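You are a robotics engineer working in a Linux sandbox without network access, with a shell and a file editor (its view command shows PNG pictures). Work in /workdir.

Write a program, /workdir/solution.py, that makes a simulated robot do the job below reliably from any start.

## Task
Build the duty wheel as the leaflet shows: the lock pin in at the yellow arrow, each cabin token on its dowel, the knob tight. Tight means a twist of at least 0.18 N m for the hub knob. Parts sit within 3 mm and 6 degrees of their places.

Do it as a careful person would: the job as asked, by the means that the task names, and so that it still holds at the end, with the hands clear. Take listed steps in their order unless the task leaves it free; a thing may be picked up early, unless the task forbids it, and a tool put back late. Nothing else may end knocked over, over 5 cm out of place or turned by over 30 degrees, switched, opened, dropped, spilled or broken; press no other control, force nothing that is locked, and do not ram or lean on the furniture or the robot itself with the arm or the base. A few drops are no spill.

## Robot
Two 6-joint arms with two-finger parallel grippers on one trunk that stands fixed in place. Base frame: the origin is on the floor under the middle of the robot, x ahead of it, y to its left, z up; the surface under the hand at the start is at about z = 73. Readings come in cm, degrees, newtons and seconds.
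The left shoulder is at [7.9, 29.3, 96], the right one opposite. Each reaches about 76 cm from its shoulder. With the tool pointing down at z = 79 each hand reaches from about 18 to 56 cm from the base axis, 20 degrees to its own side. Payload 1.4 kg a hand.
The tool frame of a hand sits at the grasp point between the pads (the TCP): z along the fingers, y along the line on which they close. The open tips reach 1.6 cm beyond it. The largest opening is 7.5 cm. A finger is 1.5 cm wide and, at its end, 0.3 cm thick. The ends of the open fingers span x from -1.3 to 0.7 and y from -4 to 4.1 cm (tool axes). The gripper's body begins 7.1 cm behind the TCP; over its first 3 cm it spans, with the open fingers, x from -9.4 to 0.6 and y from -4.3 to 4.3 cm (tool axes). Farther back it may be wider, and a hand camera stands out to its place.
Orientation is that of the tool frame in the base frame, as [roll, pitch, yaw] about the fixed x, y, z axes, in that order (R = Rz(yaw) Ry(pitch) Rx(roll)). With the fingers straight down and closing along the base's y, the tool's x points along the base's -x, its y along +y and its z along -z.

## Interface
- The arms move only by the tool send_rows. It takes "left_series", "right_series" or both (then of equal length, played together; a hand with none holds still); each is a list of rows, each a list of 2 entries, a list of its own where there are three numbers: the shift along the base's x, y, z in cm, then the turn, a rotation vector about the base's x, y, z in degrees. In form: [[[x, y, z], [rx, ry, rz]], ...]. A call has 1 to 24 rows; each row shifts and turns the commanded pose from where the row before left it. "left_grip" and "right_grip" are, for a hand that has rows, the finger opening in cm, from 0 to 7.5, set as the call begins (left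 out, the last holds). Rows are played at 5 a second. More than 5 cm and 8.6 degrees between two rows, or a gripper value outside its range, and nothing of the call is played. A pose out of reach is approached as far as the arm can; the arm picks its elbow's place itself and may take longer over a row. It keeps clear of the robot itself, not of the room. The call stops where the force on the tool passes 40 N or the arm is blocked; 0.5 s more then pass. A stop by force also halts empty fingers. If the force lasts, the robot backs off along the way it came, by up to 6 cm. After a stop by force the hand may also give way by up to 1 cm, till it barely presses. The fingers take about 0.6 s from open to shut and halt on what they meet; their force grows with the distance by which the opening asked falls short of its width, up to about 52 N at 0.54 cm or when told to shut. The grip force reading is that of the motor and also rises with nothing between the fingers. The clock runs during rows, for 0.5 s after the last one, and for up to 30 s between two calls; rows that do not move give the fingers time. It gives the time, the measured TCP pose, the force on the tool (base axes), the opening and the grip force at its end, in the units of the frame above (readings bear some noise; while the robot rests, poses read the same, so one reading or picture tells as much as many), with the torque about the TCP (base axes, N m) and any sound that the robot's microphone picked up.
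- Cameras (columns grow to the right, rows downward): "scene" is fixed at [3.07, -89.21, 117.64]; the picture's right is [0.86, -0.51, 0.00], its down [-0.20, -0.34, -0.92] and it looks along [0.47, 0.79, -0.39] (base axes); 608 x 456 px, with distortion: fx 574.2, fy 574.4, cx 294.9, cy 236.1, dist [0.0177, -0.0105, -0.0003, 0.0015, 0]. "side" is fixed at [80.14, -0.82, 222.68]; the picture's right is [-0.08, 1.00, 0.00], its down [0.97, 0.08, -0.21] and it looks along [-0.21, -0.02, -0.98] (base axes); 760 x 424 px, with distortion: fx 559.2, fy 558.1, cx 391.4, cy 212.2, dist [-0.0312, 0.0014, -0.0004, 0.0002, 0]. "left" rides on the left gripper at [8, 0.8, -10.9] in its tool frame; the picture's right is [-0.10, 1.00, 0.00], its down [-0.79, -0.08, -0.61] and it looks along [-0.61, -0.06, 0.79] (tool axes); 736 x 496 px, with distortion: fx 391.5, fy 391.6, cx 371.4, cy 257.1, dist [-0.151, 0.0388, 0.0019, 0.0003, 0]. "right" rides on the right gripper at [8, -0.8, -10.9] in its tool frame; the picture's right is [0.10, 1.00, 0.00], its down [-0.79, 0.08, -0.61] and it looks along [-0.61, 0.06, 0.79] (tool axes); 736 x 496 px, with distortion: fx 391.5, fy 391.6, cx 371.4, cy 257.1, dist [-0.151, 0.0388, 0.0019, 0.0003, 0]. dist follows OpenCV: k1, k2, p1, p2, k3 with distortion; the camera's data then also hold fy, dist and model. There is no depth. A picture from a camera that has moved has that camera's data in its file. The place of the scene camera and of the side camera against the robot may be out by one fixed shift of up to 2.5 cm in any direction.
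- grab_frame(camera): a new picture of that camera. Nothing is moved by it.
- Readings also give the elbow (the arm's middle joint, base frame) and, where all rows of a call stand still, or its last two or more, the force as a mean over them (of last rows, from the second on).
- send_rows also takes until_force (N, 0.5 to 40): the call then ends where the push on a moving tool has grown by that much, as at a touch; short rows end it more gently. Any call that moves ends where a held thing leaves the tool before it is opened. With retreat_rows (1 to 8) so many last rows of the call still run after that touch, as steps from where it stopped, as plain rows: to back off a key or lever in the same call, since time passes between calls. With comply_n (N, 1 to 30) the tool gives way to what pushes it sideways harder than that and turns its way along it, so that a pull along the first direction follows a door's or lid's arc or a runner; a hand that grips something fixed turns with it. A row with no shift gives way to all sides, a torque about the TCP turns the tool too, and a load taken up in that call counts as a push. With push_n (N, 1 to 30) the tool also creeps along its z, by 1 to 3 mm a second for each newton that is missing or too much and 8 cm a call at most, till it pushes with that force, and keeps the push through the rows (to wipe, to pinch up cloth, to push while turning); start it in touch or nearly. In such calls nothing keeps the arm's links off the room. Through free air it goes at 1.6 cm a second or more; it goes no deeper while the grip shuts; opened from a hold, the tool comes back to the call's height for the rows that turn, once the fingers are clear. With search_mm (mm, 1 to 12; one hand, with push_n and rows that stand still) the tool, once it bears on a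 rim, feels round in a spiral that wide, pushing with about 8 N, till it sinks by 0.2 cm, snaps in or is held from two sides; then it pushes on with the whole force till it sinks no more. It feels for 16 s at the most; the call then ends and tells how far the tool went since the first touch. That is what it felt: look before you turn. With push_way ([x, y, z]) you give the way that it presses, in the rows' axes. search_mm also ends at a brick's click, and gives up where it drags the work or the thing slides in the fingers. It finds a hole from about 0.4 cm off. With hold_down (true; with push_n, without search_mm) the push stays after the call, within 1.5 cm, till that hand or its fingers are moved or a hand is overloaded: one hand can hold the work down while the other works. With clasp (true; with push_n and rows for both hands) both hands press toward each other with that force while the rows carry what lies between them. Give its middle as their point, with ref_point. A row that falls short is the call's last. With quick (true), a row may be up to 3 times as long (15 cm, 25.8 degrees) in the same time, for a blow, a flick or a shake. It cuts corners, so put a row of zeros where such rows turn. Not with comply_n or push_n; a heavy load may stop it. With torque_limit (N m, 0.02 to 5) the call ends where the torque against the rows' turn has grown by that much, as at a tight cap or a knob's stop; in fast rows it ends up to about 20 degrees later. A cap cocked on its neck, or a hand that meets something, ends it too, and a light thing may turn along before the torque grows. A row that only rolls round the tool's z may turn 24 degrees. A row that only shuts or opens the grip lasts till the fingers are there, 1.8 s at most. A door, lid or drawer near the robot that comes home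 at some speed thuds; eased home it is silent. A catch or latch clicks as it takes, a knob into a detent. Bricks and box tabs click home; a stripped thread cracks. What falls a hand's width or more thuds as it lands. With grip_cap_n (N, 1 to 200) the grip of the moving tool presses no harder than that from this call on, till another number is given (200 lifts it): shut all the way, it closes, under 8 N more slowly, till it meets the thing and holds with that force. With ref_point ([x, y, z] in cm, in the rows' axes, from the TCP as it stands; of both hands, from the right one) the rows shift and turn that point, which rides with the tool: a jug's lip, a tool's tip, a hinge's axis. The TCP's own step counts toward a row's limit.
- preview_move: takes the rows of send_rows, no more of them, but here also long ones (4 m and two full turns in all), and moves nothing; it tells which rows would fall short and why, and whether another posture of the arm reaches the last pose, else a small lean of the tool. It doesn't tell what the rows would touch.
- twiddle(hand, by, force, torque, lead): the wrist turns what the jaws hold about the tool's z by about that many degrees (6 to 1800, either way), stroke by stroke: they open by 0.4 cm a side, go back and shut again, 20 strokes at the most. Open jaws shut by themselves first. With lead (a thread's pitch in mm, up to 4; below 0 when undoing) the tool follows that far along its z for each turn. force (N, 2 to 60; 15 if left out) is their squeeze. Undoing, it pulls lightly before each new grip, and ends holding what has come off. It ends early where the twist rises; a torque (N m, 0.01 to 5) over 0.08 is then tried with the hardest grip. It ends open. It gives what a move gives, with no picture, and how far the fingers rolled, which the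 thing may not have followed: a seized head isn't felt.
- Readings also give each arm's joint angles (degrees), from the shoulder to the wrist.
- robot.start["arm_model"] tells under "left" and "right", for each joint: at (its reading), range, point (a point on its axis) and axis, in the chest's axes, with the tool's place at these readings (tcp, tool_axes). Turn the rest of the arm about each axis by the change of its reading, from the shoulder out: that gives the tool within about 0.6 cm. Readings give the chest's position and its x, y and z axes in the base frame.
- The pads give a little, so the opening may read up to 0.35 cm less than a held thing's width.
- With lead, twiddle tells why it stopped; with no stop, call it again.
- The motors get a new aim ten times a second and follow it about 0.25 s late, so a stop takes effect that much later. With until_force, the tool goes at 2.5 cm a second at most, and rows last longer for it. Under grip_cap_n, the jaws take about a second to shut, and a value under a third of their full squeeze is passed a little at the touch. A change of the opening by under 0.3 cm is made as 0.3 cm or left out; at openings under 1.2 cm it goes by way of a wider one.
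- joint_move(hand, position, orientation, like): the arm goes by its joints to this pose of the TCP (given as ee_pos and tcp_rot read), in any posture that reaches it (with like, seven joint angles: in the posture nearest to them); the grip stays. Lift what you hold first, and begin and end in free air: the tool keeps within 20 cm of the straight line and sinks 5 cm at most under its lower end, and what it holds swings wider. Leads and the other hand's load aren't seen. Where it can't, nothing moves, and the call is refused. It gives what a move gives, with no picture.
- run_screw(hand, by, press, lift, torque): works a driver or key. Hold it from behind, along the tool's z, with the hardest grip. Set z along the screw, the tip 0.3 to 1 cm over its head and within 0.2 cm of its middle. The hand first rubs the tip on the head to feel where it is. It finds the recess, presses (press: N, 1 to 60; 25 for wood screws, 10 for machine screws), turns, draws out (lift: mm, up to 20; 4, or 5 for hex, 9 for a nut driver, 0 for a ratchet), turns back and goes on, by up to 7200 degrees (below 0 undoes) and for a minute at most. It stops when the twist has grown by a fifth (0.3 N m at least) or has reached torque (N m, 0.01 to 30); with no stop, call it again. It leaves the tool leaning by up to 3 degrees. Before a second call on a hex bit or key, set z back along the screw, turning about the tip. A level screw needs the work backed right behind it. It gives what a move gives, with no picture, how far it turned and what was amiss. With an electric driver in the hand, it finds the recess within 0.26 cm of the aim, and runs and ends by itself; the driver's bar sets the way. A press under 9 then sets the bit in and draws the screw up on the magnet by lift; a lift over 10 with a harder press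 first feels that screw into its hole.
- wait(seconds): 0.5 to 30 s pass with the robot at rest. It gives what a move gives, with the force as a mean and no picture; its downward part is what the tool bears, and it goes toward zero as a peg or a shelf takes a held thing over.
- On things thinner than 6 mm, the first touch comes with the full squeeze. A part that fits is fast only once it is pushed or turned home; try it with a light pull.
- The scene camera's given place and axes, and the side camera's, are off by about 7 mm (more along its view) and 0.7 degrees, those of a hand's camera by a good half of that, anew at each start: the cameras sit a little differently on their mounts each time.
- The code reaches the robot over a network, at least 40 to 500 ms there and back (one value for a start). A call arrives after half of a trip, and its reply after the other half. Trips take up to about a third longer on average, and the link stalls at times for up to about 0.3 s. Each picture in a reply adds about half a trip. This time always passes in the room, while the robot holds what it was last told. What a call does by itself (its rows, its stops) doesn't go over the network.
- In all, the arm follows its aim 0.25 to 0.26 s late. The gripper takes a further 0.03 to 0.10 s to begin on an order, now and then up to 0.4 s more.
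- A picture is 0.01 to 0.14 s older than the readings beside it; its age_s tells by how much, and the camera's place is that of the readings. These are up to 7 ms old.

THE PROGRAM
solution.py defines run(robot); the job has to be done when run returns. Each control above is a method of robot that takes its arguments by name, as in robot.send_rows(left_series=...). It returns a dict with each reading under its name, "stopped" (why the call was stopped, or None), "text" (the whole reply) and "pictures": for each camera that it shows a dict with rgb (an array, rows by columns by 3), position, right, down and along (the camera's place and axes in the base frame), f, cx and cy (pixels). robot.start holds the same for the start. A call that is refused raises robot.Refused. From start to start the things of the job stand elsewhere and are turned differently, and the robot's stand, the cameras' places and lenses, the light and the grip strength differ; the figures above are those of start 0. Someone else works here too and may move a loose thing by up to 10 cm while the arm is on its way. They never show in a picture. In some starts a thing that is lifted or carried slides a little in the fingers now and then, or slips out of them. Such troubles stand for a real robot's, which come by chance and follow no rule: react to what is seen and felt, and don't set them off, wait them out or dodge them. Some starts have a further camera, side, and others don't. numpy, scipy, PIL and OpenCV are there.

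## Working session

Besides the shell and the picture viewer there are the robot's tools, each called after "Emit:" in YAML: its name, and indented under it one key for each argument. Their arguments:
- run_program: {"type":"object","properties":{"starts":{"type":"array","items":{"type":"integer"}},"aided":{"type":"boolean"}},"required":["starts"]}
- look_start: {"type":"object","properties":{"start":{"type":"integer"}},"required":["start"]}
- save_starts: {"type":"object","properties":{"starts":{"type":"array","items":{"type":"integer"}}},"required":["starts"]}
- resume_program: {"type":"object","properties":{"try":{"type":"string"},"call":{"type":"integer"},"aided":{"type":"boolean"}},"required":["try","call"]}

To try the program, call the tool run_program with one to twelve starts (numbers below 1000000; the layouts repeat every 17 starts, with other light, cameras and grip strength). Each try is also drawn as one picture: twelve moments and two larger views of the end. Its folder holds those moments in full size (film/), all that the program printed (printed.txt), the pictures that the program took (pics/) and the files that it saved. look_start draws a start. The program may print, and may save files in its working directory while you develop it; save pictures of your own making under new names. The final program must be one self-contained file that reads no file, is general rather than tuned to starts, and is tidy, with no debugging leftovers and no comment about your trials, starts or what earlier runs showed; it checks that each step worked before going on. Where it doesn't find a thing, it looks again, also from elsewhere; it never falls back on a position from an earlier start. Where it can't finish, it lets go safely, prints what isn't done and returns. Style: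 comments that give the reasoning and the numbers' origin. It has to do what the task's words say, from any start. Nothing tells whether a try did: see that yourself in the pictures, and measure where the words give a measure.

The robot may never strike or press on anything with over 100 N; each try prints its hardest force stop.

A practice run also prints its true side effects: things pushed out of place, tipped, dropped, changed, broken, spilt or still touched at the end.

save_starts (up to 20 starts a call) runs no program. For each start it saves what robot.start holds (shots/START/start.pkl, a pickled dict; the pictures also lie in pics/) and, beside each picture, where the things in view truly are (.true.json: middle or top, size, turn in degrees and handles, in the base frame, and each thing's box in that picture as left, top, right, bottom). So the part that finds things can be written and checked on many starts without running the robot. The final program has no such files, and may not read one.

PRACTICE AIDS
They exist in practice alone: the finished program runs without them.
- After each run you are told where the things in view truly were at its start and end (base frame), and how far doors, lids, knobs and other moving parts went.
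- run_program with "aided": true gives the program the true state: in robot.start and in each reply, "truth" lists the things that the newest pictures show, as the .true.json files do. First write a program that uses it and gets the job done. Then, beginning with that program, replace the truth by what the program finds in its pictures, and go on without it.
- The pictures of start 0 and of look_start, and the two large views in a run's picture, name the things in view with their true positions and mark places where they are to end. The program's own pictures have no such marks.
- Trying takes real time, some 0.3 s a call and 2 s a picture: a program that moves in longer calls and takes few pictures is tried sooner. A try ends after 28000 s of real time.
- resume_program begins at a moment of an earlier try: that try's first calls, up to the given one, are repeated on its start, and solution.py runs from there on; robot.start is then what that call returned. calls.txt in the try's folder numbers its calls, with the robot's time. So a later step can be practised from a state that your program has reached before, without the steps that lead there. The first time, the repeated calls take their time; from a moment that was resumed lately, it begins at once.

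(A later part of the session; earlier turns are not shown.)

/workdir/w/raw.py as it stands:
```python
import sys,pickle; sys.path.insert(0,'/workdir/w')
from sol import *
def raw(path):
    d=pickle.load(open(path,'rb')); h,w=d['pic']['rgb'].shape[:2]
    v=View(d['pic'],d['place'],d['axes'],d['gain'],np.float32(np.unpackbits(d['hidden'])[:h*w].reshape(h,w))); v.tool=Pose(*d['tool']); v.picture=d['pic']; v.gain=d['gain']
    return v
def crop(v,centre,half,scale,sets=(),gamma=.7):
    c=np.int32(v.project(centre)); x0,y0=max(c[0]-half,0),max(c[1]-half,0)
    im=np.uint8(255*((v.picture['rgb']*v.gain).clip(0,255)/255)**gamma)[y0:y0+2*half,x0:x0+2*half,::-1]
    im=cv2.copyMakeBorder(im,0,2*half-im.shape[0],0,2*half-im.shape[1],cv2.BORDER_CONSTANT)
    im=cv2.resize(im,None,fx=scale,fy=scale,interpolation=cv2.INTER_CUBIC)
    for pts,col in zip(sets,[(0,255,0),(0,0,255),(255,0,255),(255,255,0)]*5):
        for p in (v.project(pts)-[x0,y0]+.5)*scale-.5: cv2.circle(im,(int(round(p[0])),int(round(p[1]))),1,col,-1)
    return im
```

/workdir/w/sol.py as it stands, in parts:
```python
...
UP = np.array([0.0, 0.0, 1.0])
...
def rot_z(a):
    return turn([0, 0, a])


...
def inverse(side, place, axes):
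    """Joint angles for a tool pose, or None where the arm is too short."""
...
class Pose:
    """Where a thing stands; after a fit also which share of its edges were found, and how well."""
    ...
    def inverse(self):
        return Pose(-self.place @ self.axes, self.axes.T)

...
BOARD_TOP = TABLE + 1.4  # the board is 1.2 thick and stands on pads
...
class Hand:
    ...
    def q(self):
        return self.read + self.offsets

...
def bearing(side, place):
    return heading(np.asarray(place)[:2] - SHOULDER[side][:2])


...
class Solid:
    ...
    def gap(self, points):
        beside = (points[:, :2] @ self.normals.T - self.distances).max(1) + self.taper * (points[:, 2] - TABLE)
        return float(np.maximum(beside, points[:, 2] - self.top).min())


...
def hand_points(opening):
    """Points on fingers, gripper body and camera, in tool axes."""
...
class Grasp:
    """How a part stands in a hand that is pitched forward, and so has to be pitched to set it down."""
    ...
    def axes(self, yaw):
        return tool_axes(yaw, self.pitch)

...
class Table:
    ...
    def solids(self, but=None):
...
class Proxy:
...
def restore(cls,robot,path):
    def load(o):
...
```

```bash
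cd /workdir; sed -n '/ready/,$p' runs/024_start4/trace.txt | cut -c1-170 | sed 's/board .52.5, -11.0, 76.2. -90.00//; s/knob .52.5, -11.0,//' | tail -n +30
```

```text
[367 692s] back knob [52.3, -11.0, 79.9] -83.00 board [52.3, -11.0, 76.2] -90.00 F [4.5, 2.0, -0.8] T [0.0, -0.05, -0.03] w 5.45 yaw -58.9 []
[367 692s] knob at [-0.03 -0.04  4.36] 0.79 hand [ 0.22 -0.18  4.  ]
[370 700s] turned knob [52.3, -11.0, 79.8] 97.00 board [52.3, -11.0, 76.2] -90.00 F [4.2, 0.9, -1.2] T [0.03, 0.0, 0.09] w 3.35 yaw 121.4 []
[370 700s] hand [0.54 0.15 3.97] lag [-0.25  0.26  0.2  -0.26 -0.99  0.11]
[374 708s] back knob [52.3, -11.0, 79.8] 97.00 board [52.3, -11.0, 76.2] -90.00 F [5.0, 1.5, -0.1] T [0.02, -0.03, -0.03] w 5.35 yaw -58.7 []
[374 708s] knob at [-0.03 -0.04  4.29] 0.76 hand [ 0.17 -0.22  4.02]
[377 717s] turned knob [52.3, -11.0, 79.8] -82.00 board [52.3, -11.0, 76.2] -90.00 F [3.9, 0.2, -1.0] T [0.11, -0.12, 0.06] w 3.35 yaw 121.5 []
[377 717s] hand [0.52 0.16 4.02] lag [-0.22  0.6  -0.71  0.47 -1.01  0.25]
[381 725s] back knob [52.3, -11.0, 79.8] -83.00 board [52.3, -11.0, 76.2] -90.00 F [5.0, 2.5, -0.4] T [0.0, 0.0, 0.0] w 5.45 yaw -58.8 []
[381 725s] knob at [-0.03 -0.04  4.23] 0.76 hand [ 0.24 -0.28  3.88]
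[384 734s] turned knob [52.3, -11.1, 79.7] 98.00 board [52.3, -11.1, 76.2] -90.00 F [3.5, 0.8, -1.6] T [0.16, -0.24, 0.04] w 3.33 yaw 121.4 []
[384 734s] hand [0.57 0.09 3.87] lag [-0.29  0.69 -0.67  0.58 -0.89  0.16]
[388 742s] back knob [52.3, -11.1, 79.7] 96.00 board [52.3, -11.1, 76.2] -90.00 F [4.5, 2.6, -1.0] T [0.0, -0.03, -0.01] w 5.42 yaw -58.7 []
[388 742s] knob at [-0.03 -0.06  4.17] 0.77 hand [ 0.14 -0.11  3.78]
[391 750s] turned knob [52.2, -11.1, 79.7] -83.00 board [52.2, -11.1, 76.2] -90.00 F [5.1, 0.4, 0.0] T [0.1, -0.02, 0.03] w 3.35 yaw 121.5 []
[391 750s] hand [0.55 0.07 3.52] lag [-0.22  0.79 -0.21  0.01 -0.98  0.14]
[395 758s] back knob [52.2, -11.1, 79.7] -84.00 board [52.2, -11.1, 76.2] -90.00 F [4.4, 2.1, 0.0] T [-0.01, -0.05, -0.02] w 5.35 yaw -58.6 []
[395 758s] knob at [-0.03 -0.07  4.09] 0.70 hand [ 0.11 -0.24  3.7 ]
[398 767s] turned knob [52.2, -11.1, 79.6] 97.00 board [52.2, -11.1, 76.2] -90.00 F [7.1, 2.3, -0.3] T [-0.06, 0.15, 0.23] w 3.35 yaw 121.7 []
[398 767s] hand [0.51 0.12 3.65] lag [-0.24  0.46 -0.04 -0.14 -0.9   0.42]
[402 775s] back knob [52.2, -11.1, 79.6] 97.00 board [52.2, -11.1, 76.2] -90.00 F [4.7, 2.7, -0.8] T [0.0, 0.01, -0.01] w 5.45 yaw -58.9 []
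[402 775s] knob at [-0.02 -0.06  4.05] 0.65 hand [ 0.26 -0.09  3.74]
[405 784s] turned knob [52.2, -11.1, 79.6] 83.00 board [52.2, -11.1, 76.2] -90.00 F [4.7, 0.8, -0.7] T [0.06, -0.02, 0.27] w 3.35 yaw 122.5 []
[405 784s] hand [ 0.27 -0.08  3.78] lag [-0.1   0.26 -0.03  0.07 -0.34  1.11]
[409 792s] back knob [52.2, -11.1, 79.6] 83.00 board [52.2, -11.1, 76.2] -90.00 F [4.3, 1.7, -0.3] T [0.0, -0.05, 0.0] w 5.45 yaw -58.6 []
[409 792s] knob at [-0.02 -0.07  4.04] 0.61 hand [ 0.12 -0.23  3.57]
[409 792s] CHECKPOINT seated
[410 795s] free knob [52.2, -11.1, 79.6] 83.00 board [52.2, -11.1, 76.2] -90.00 F [-4.1, -2.8, 0.0] T [0.04, 0.08, 0.05] w 5.45 yaw -108.4 []
[413 800s] free knob [52.2, -11.1, 79.6] 83.00 board [52.2, -11.1, 76.2] -90.00 F [-3.1, -1.6, -0.3] T [0.01, 0.09, 0.06] w 5.45 yaw -98.8 []
[414 802s] cap 5 grip 6.7 knob [52.2, -11.1, 79.6] 83.00 board [52.2, -11.1, 76.2] -90.00 F [0.2, 0.5, 0.0] T [0.0, -0.05, 0.06] w 3.38 yaw -98.6 []
[415 804s]   -45 knob [52.2, -11.1, 79.6] 83.00 board [52.2, -11.1, 76.2] -90.00 F [-3.4, -1.3, 0.1] T [0.05, 0.11, 0.16] w 3.35 yaw -102.5 []
[415 804s]       lag [ 0.01 -0.14  0.69 -1.21 -0.1   0.91]
[416 806s]   -50 knob [52.2, -11.1, 79.6] 83.00 board [52.2, -11.1, 76.2] -90.00 F [-4.8, -2.5, -0.6] T [-0.01, 0.09, 0.14] w 3.35 yaw -107.6 []
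[416 806s]       lag [ 0.08 -0.21  0.84 -1.5  -0.24  0.73]
[417 808s]   -55 knob [52.2, -11.1, 79.6] 83.00 board [52.2, -11.1, 76.2] -90.00 F [-2.6, -2.2, 0.2] T [0.04, 0.13, 0.18] w 3.33 yaw -112.6 []
[417 808s]       lag [-0.11  0.05  0.33 -1.01 -0.12  0.93]
[419 809s]   -60 knob [52.2, -11.1, 79.6] 83.00 board [52.2, -11.1, 76.2] -90.00 F [1.3, 0.2, -2.3] T [-0.01, 0.08, 0.17] w 3.35 yaw -117.6 []
[419 809s]       lag [ 0.07 -0.19  0.58 -1.42 -0.36  0.81]
[422 814s] free knob [52.2, -11.1, 79.6] 83.00 board [52.2, -11.1, 76.2] -90.00 F [-1.7, -0.8, 0.5] T [0.07, 0.05, 0.0] w 5.45 yaw -98.7 []
[423 817s] cap 10 grip 6.0 knob [52.2, -11.1, 79.6] 83.00 board [52.2, -11.1, 76.2] -90.00 F [0.5, -0.3, 0.2] T [0.06, 0.07, -0.01] w 3.38 yaw -98.7 []
[424 819s]   -45 knob [52.2, -11.1, 79.6] 83.00 board [52.2, -11.1, 76.2] -90.00 F [-2.5, -2.2, -3.0] T [0.02, 0.12, 0.15] w 3.35 yaw -102.8 []
[424 819s]       lag [ 0.04  0.27 -0.5  -0.28 -0.09  0.66]
[425 821s]   -50 knob [52.2, -11.1, 79.6] 83.00 board [52.2, -11.1, 76.2] -90.00 F [-1.9, -0.9, -3.5] T [-0.01, 0.09, 0.21] w 3.33 yaw -107.3 []
[425 821s]       lag [ 0.07  0.03 -0.06 -0.72 -0.21  1.04]
[426 823s]   -55 knob [52.2, -11.1, 79.6] 83.00 board [52.2, -11.1, 76.2] -90.00 F [-2.2, -2.1, -2.1] T [-0.01, 0.06, 0.25] w 3.30 yaw -112.1 []
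[426 823s]       lag [ 0.02 -0.08  0.14 -0.77 -0.47  1.31]
[428 824s]   -60 knob [52.2, -11.1, 79.6] 82.00 board [52.2, -11.1, 76.2] -90.00 F [-1.6, -1.9, 1.9] T [-0.03, 0.13, 0.24] w 3.33 yaw -117.1 []
[428 824s]       lag [ 0.15  0.27 -0.35 -0.44 -0.68  1.19]
[431 830s] free knob [52.2, -11.1, 79.6] 82.00 board [52.2, -11.1, 76.2] -90.00 F [-1.8, -0.5, -0.1] T [0.04, 0.03, 0.04] w 5.42 yaw -98.6 []
[432 832s] cap 15 grip 13.7 knob [52.2, -11.1, 79.6] 82.00 board [52.2, -11.1, 76.2] -90.00 F [-2.1, -1.0, 1.2] T [-0.01, -0.05, 0.01] w 3.35 yaw -98.7 []
[433 834s]   -45 knob [52.2, -11.1, 79.6] 82.00 board [52.2, -11.1, 76.2] -90.00 F [-0.9, -1.0, 1.3] T [-0.01, 0.08, 0.23] w 3.33 yaw -102.2 []
[433 834s]       lag [ 0.01 -0.    0.1  -0.6   0.08  1.22]
[434 835s]   -50 knob [52.2, -11.1, 79.6] 82.00 board [52.2, -11.1, 76.2] -90.00 F [-4.4, -2.7, -0.7] T [0.0, 0.03, 0.19] w 3.30 yaw -107.1 []
[434 835s]       lag [ 0.   -0.08  0.27 -0.79 -0.15  1.32]
[435 837s]   -55 knob [52.2, -11.1, 79.6] 82.00 board [52.2, -11.1, 76.2] -90.00 F [-6.0, -3.3, 1.2] T [0.03, 0.06, 0.25] w 3.30 yaw -112.1 []
[435 837s]       lag [ 0.06  0.31 -0.46 -0.26 -0.46  1.35]
[437 839s]   -60 knob [52.2, -11.1, 79.6] 82.00 board [52.2, -11.1, 76.2] -90.00 F [0.6, -0.3, -2.8] T [0.01, 0.08, 0.27] w 3.30 yaw -116.9 []
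[437 839s]       lag [-0.06 -0.03 -0.07 -0.44 -0.37  1.59]
[440 844s] free knob [52.2, -11.1, 79.6] 82.00 board [52.2, -11.1, 76.2] -90.00 F [-4.0, -1.8, 1.0] T [0.02, 0.03, 0.02] w 5.40 yaw -98.7 []
[441 846s] cap 22 grip 21.2 knob [52.2, -11.1, 79.6] 82.00 board [52.2, -11.1, 76.2] -90.00 F [1.1, 0.2, -0.8] T [-0.01, 0.08, 0.01] w 3.33 yaw -98.8 []
[442 848s]   -45 knob [52.2, -11.1, 79.6] 82.00 board [52.2, -11.1, 76.2] -90.00 F [0.7, -0.6, -2.5] T [0.0, 0.14, 0.37] w 3.33 yaw -101.6 []
[442 848s]       lag [ 0.07  0.15 -0.01 -0.49  0.06  1.85]
[443 850s]   -50 knob [52.2, -11.1, 79.6] 81.00 board [52.2, -11.1, 76.2] -90.00 F [-2.7, -1.7, -4.5] T [-0.01, 0.17, 0.22] w 3.30 yaw -106.9 []
[443 850s]       lag [-0.09 -0.    0.32 -0.82 -0.15  1.63]
[444 852s]   -55 knob [52.2, -11.1, 79.6] 81.00 board [52.2, -11.1, 76.2] -90.00 F [-1.6, -1.8, 0.3] T [0.0, 0.2, 0.42] w 3.27 yaw -111.3 []
[444 852s]       lag [ 0.15  0.5  -0.48 -0.38 -0.25  2.01]
[446 853s]   -60 knob [52.2, -11.1, 79.6] 79.00 board [52.2, -11.1, 76.2] -90.00 F [0.1, -0.8, -2.4] T [-0.07, 0.14, 0.48] w 3.27 yaw -115.7 []
[446 853s]       lag [ 0.02  0.24 -0.19 -0.47 -0.24  2.8 ]
[449 858s] free knob [52.2, -11.1, 79.6] 79.00 board [52.2, -11.1, 76.2] -90.00 F [-4.2, -2.6, 0.2] T [0.02, 0.05, 0.04] w 5.38 yaw -98.9 []
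[450 860s] cap 30 grip 26.7 knob [52.1, -11.1, 79.6] 79.00 board [52.1, -11.1, 76.2] -90.00 F [1.6, 0.5, 0.7] T [-0.03, 0.04, 0.02] w 3.30 yaw -98.8 []
[451 862s]   -45 knob [52.1, -11.1, 79.6] 78.00 board [52.1, -11.1, 76.2] -90.00 F [-4.9, -3.8, -4.9] T [0.04, 0.1, 0.44] w 3.30 yaw -101.2 []
[451 862s]       lag [ 0.05  0.04  0.39 -0.6  -0.11  2.22]
[452 864s]   -50 knob [52.1, -11.1, 79.6] 78.00 board [52.1, -11.1, 76.2] -90.00 F [-4.3, -2.7, -5.4] T [-0.01, 0.11, 0.38] w 3.30 yaw -106.3 []
[452 864s]       lag [-0.09 -0.06  0.53 -0.85 -0.06  2.28]
[453 866s]   -55 knob [52.1, -11.1, 79.6] 77.00 board [52.1, -11.1, 76.2] -90.00 F [-1.6, -1.6, 0.5] T [-0.01, 0.47, 0.35] w 3.27 yaw -111.6 []
[453 866s]       lag [ 0.05  0.3   0.05 -0.53 -0.47  1.81]
[455 868s]   -60 knob [52.1, -11.1, 79.6] 77.00 board [52.1, -11.1, 76.2] -90.00 F [-2.6, -1.7, -4.7] T [0.03, 0.24, 0.5] w 3.25 yaw -115.5 []
[455 868s]       lag [-0.03  0.07  0.23 -0.65 -0.08  2.97]
[458 873s] free knob [52.1, -11.1, 79.6] 77.00 board [52.1, -11.1, 76.2] -90.00 F [-4.7, -2.0, 1.1] T [0.01, 0.07, 0.03] w 5.35 yaw -98.7 []
[459 876s] cap 45 grip 41.6 knob [52.1, -11.1, 79.6] 77.00 board [52.1, -11.1, 76.2] -90.00 F [0.9, -1.2, 0.0] T [-0.01, 0.09, 0.09] w 3.27 yaw -98.6 []
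[460 877s]   -45 knob [52.1, -11.1, 79.6] 75.00 board [52.1, -11.1, 76.2] -90.00 F [0.0, -1.7, -2.4] T [0.08, 0.45, 0.58] w 3.27 yaw -100.5 []
[460 877s]       lag [ 0.    0.1   0.03 -0.09  0.18  3.05]
[461 879s]   -50 knob [52.1, -11.1, 79.6] 71.00 board [52.1, -11.1, 76.2] -91.00 F [0.2, -2.0, -2.0] T [0.06, 0.38, 0.66] w 3.30 yaw -104.6 []
[461 879s]       lag [ 0.05 -0.06  0.33 -0.23  0.1   3.82]
[462 881s]   -55 knob [52.1, -11.1, 79.6] 70.00 board [52.1, -11.1, 76.2] -91.00 F [-5.6, -3.6, 0.0] T [0.03, 0.1, 0.58] w 3.30 yaw -110.4 []
[462 881s]       lag [ 0.04  0.71 -0.95  0.46 -0.06  3.08]
[464 883s]   -60 knob [52.1, -11.1, 79.6] 70.00 board [52.1, -11.1, 76.2] -91.00 F [-2.3, -1.0, -2.2] T [0.0, 0.18, 0.49] w 3.30 yaw -115.6 []
[464 883s]       lag [ 0.03  0.45 -0.68 -0.06  0.11  2.85]
[466 884s] end knob [52.1, -11.1, 79.6] 70.00 board [52.1, -11.1, 76.2] -91.00 F [-2.3, 0.5, -1.0] T [0.01, -0.03, 0.0] w 5.40 yaw -116.3 []
[466 884s] t: 884.0
left_ee_pos: [31.26, 35.0, 100.15]
left_tcp_rot: [177.9, 10.3, -171.2]
left_ft_force: [-0.7, -0.1, 0.1]
left_mean force: [0.22, 0.01, -0.36]
left_wrist_torque: [0.02, 0.03, 0.02]
left_grip_width: 4.47
left_grasp_force: 0.1
left_joint angles: [-9.8, -2.9, 0.0, 101.7, 70.9, 91.9, -1.0]
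left_elbow: [6.61, 30.1, 122.4]
right_ee_pos: [52.29, -10.75, 80.65]
right_tcp_rot: [-179.5, 8.9, -114.9]
right_ft_force: [-2.3, 0.5, -1.0]
right_mean force: [-1.56, -1.23, -0.21]
right_wrist_torque: [0.01, -0.03, 0.0]
right_grip_width: 5.4
right_grasp_force: 0.1
right_joint angles: [24.1, 62.5, 0.0, 48.3, 62.1, 84.6, -40.7]
right_elbow: [29.2, -19.59, 108.2]
right joints allow a turn about the tool's z of: [160.0, -70.0]
chest position: [-0.0, -0.01, 96.0]
chest axes: [[1.0, 0.0, 0.0], [0.0, 1.0, 0.0], [0.0, 0.0, 1.0]]
```

```bash
cd /workdir; cat > w/t23.py <<'EOF'
from raw import *
import json,glob
job=restore(Job,None,'/workdir/runs/021_start4/state_pin.pkl'); job.loose={}; job.leaflet=None
for h in job.hands: h.offsets=np.zeros(6)
for s in (11,13,0):
    T={}
    for f in glob.glob(f'/workdir/shots/{s}/pics/*.true.json'):
        for t in json.load(open(f))['things']: T[t['name']]=t
    b=T['duty board']; job.board=Pose([*b['centre'][:2],BOARD_TOP],rot_z(b['yaw'])); P=T['lock pin']; place=np.r_[P['centre'][:2],P['foot_top_z'][0]]; solids=job.solids('pin')
    print(s,b['centre'],b['yaw'],place,T['pin holder']['centre'],[ (k,v['centre']) for k,v in T.items() if 'leaf' in k])
    h=job.hands[1]
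    for p in (40,44,47,50,54,57,60):
        g=Grasp(h,'pin',p); be=bearing('right',place); out=[]
        for y in (-20,-10,0,10,20,30):
            A=g.axes(be+y); q=inverse('right',place-A@g.foot,A); q2=inverse('right',place+3*UP-A@g.foot,A)
            pts=(hand_points(3.6)-g.foot)@A.T+place
            out.append('-' if q is None else 'J3 %.0f/%.0f J4 %.0f gap %.1f'%(q[2],q2[2],q[3],min(x.gap(pts) for x in solids)))
        print('  ',p,' | '.join(out))
EOF
cd w; python t23.py; ls ../shots/11/pics
```

```text
11 [57.5, -6.0, 76.2] -90.0 [ 75.7 -14.7  73. ] [67.5, -28.0, 74.6] []
   40 - | - | - | - | - | -
   44 - | - | - | - | - | -
   47 - | - | - | - | - | -
   50 - | - | - | - | - | -
   54 - | - | J3 24/22 J4 17 gap 0.1 | - | - | -
   57 J3 19/17 J4 18 gap -0.8 | J3 35/35 J4 8 gap -0.8 | J3 38/38 J4 6 gap -0.2 | J3 35/35 J4 8 gap 0.9 | J3 19/17 J4 18 gap 0.9 | -
   60 J3 35/35 J4 6 gap -1.6 | J3 44/44 J4 -1 gap -1.6 | J3 46/46 J4 -3 gap -0.2 | J3 44/44 J4 -1 gap 0.1 | J3 35/35 J4 6 gap 0.2 | -
13 [51.8, -5.4, 76.2] -92.0 [ 74.2 -33.6  73. ] [62.5, -28.0, 74.6] []
   40 - | - | - | - | - | -
   44 - | - | - | - | - | -
   47 - | J3 31/27 J4 23 gap 6.3 | J3 34/31 J4 21 gap 7.9 | J3 31/27 J4 23 gap 8.6 | - | -
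   50 J3 35/33 J4 19 gap 3.6 | J3 43/41 J4 13 gap 6.3 | J3 45/44 J4 12 gap 7.9 | J3 43/41 J4 13 gap 8.5 | J3 35/33 J4 19 gap 9.7 | -
   54 J3 47/47 J4 8 gap 3.7 | J3 53/52 J4 3 gap 6.3 | J3 55/54 J4 1 gap 7.8 | J3 53/52 J4 3 gap 8.6 | J3 47/47 J4 8 gap 9.5 | J3 35/33 J4 18 gap 10.2
   57 J3 54/53 J4 0 gap 3.7 | J3 59/59 J4 -4 gap 6.3 | J3 60/60 J4 -6 gap 7.4 | J3 59/59 J4 -4 gap 8.6 | J3 54/53 J4 0 gap 9.4 | J3 44/43 J4 9 gap 10.3
   60 J3 59/59 J4 -7 gap 3.7 | J3 64/64 J4 -11 gap 6.3 | J3 65/65 J4 -13 gap 7.3 | J3 64/64 J4 -11 gap 8.7 | J3 59/59 J4 -7 gap 9.5 | J3 50/50 J4 2 gap 10.3
0 [58.4, -7.9, 76.2] -89.0 [ 65.2 -39.7  73. ] [67.5, -28.0, 74.6] []
   40 J3 67/66 J4 16 gap 6.0 | J3 70/69 J4 13 gap 8.4 | J3 71/70 J4 11 gap 11.0 | J3 70/69 J4 13 gap 11.9 | J3 67/66 J4 16 gap 12.6 | J3 62/60 J4 22 gap 12.9
   44 J3 74/73 J4 7 gap 5.9 | J3 77/76 J4 4 gap 8.4 | J3 78/77 J4 3 gap 10.9 | J3 77/76 J4 4 gap 11.9 | J3 74/73 J4 7 gap 12.4 | J3 69/68 J4 14 gap 13.1
   47 J3 79/78 J4 1 gap 5.9 | J3 82/81 J4 -2 gap 8.4 | J3 83/82 J4 -4 gap 10.8 | J3 82/81 J4 -2 gap 11.9 | J3 79/78 J4 1 gap 12.5 | J3 74/73 J4 8 gap 13.3
   50 J3 83/82 J4 -5 gap 5.9 | J3 86/85 J4 -9 gap 8.3 | J3 87/86 J4 -10 gap 10.8 | J3 86/85 J4 -9 gap 11.9 | J3 83/82 J4 -5 gap 12.6 | J3 78/77 J4 2 gap 13.4
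   54 J3 88/88 J4 -13 gap 5.9 | J3 91/91 J4 -17 gap 8.3 | J3 92/92 J4 -18 gap 10.7 | J3 91/91 J4 -17 gap 11.9 | J3 88/88 J4 -13 gap 12.7 | J3 83/82 J4 -6 gap 13.6
   57 J3 91/91 J4 -19 gap 5.8 | J3 94/94 J4 -23 gap 8.3 | J3 95/95 J4 -24 gap 10.1 | J3 94/94 J4 -23 gap 11.9 | J3 91/91 J4 -19 gap 12.8 | J3 86/86 J4 -12 gap 13.8
   60 J3 94/94 J4 -25 gap 5.7 | J3 97/97 J4 -29 gap 8.2 | J3 98/98 J4 -30 gap 9.9 | J3 97/97 J4 -29 gap 11.9 | J3 94/94 J4 -25 gap 12.9 | J3 89/89 J4 -18 gap 13.9
000_left.json
000_left.png
000_left.true.json
000_right.json
000_right.png
000_right.true.json
000_scene.json
000_scene.png
000_scene.true.json
000_side.json
000_side.png
000_side.true.json
```

Emit:
look_start:
  start: 11

```text
t: 0.0
left_ee_pos: [32.37, 52.44, 94.99]
left_tcp_rot: [178.6, 0.3, -179.2]
left_ft_force: [0.7, -0.8, -0.1]
left_wrist_torque: [0.0, 0.01, 0.01]
left_grip_width: 7.5
left_grasp_force: 0.1
left_joint angles: [-35.8, 23.4, 0.0, 83.1, 72.4, 90.9, -35.0]
left_elbow: [16.09, 37.31, 120.19]
right_ee_pos: [36.16, -15.44, 94.88]
right_tcp_rot: [178.8, 0.2, -179.3]
right_ft_force: [0.1, 0.7, -0.2]
right_wrist_torque: [0.02, -0.01, 0.0]
right_grip_width: 7.5
right_grasp_force: 0.1
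right_joint angles: [22.5, 22.5, 0.0, 84.6, 72.3, 89.0, 21.8]
right_elbow: [17.2, -25.39, 120.39]
chest position: [0.03, -0.01, 96.0]
chest axes: [[1.0, 0.0, 0.0], [0.0, 1.0, 0.0], [0.0, 0.0, 1.0]]
pictures: runs/025_start11/pics/000_scene.png, runs/025_start11/pics/000_right.png, runs/025_start11/pics/000_left.png, runs/025_start11/pics/000_side.png
```

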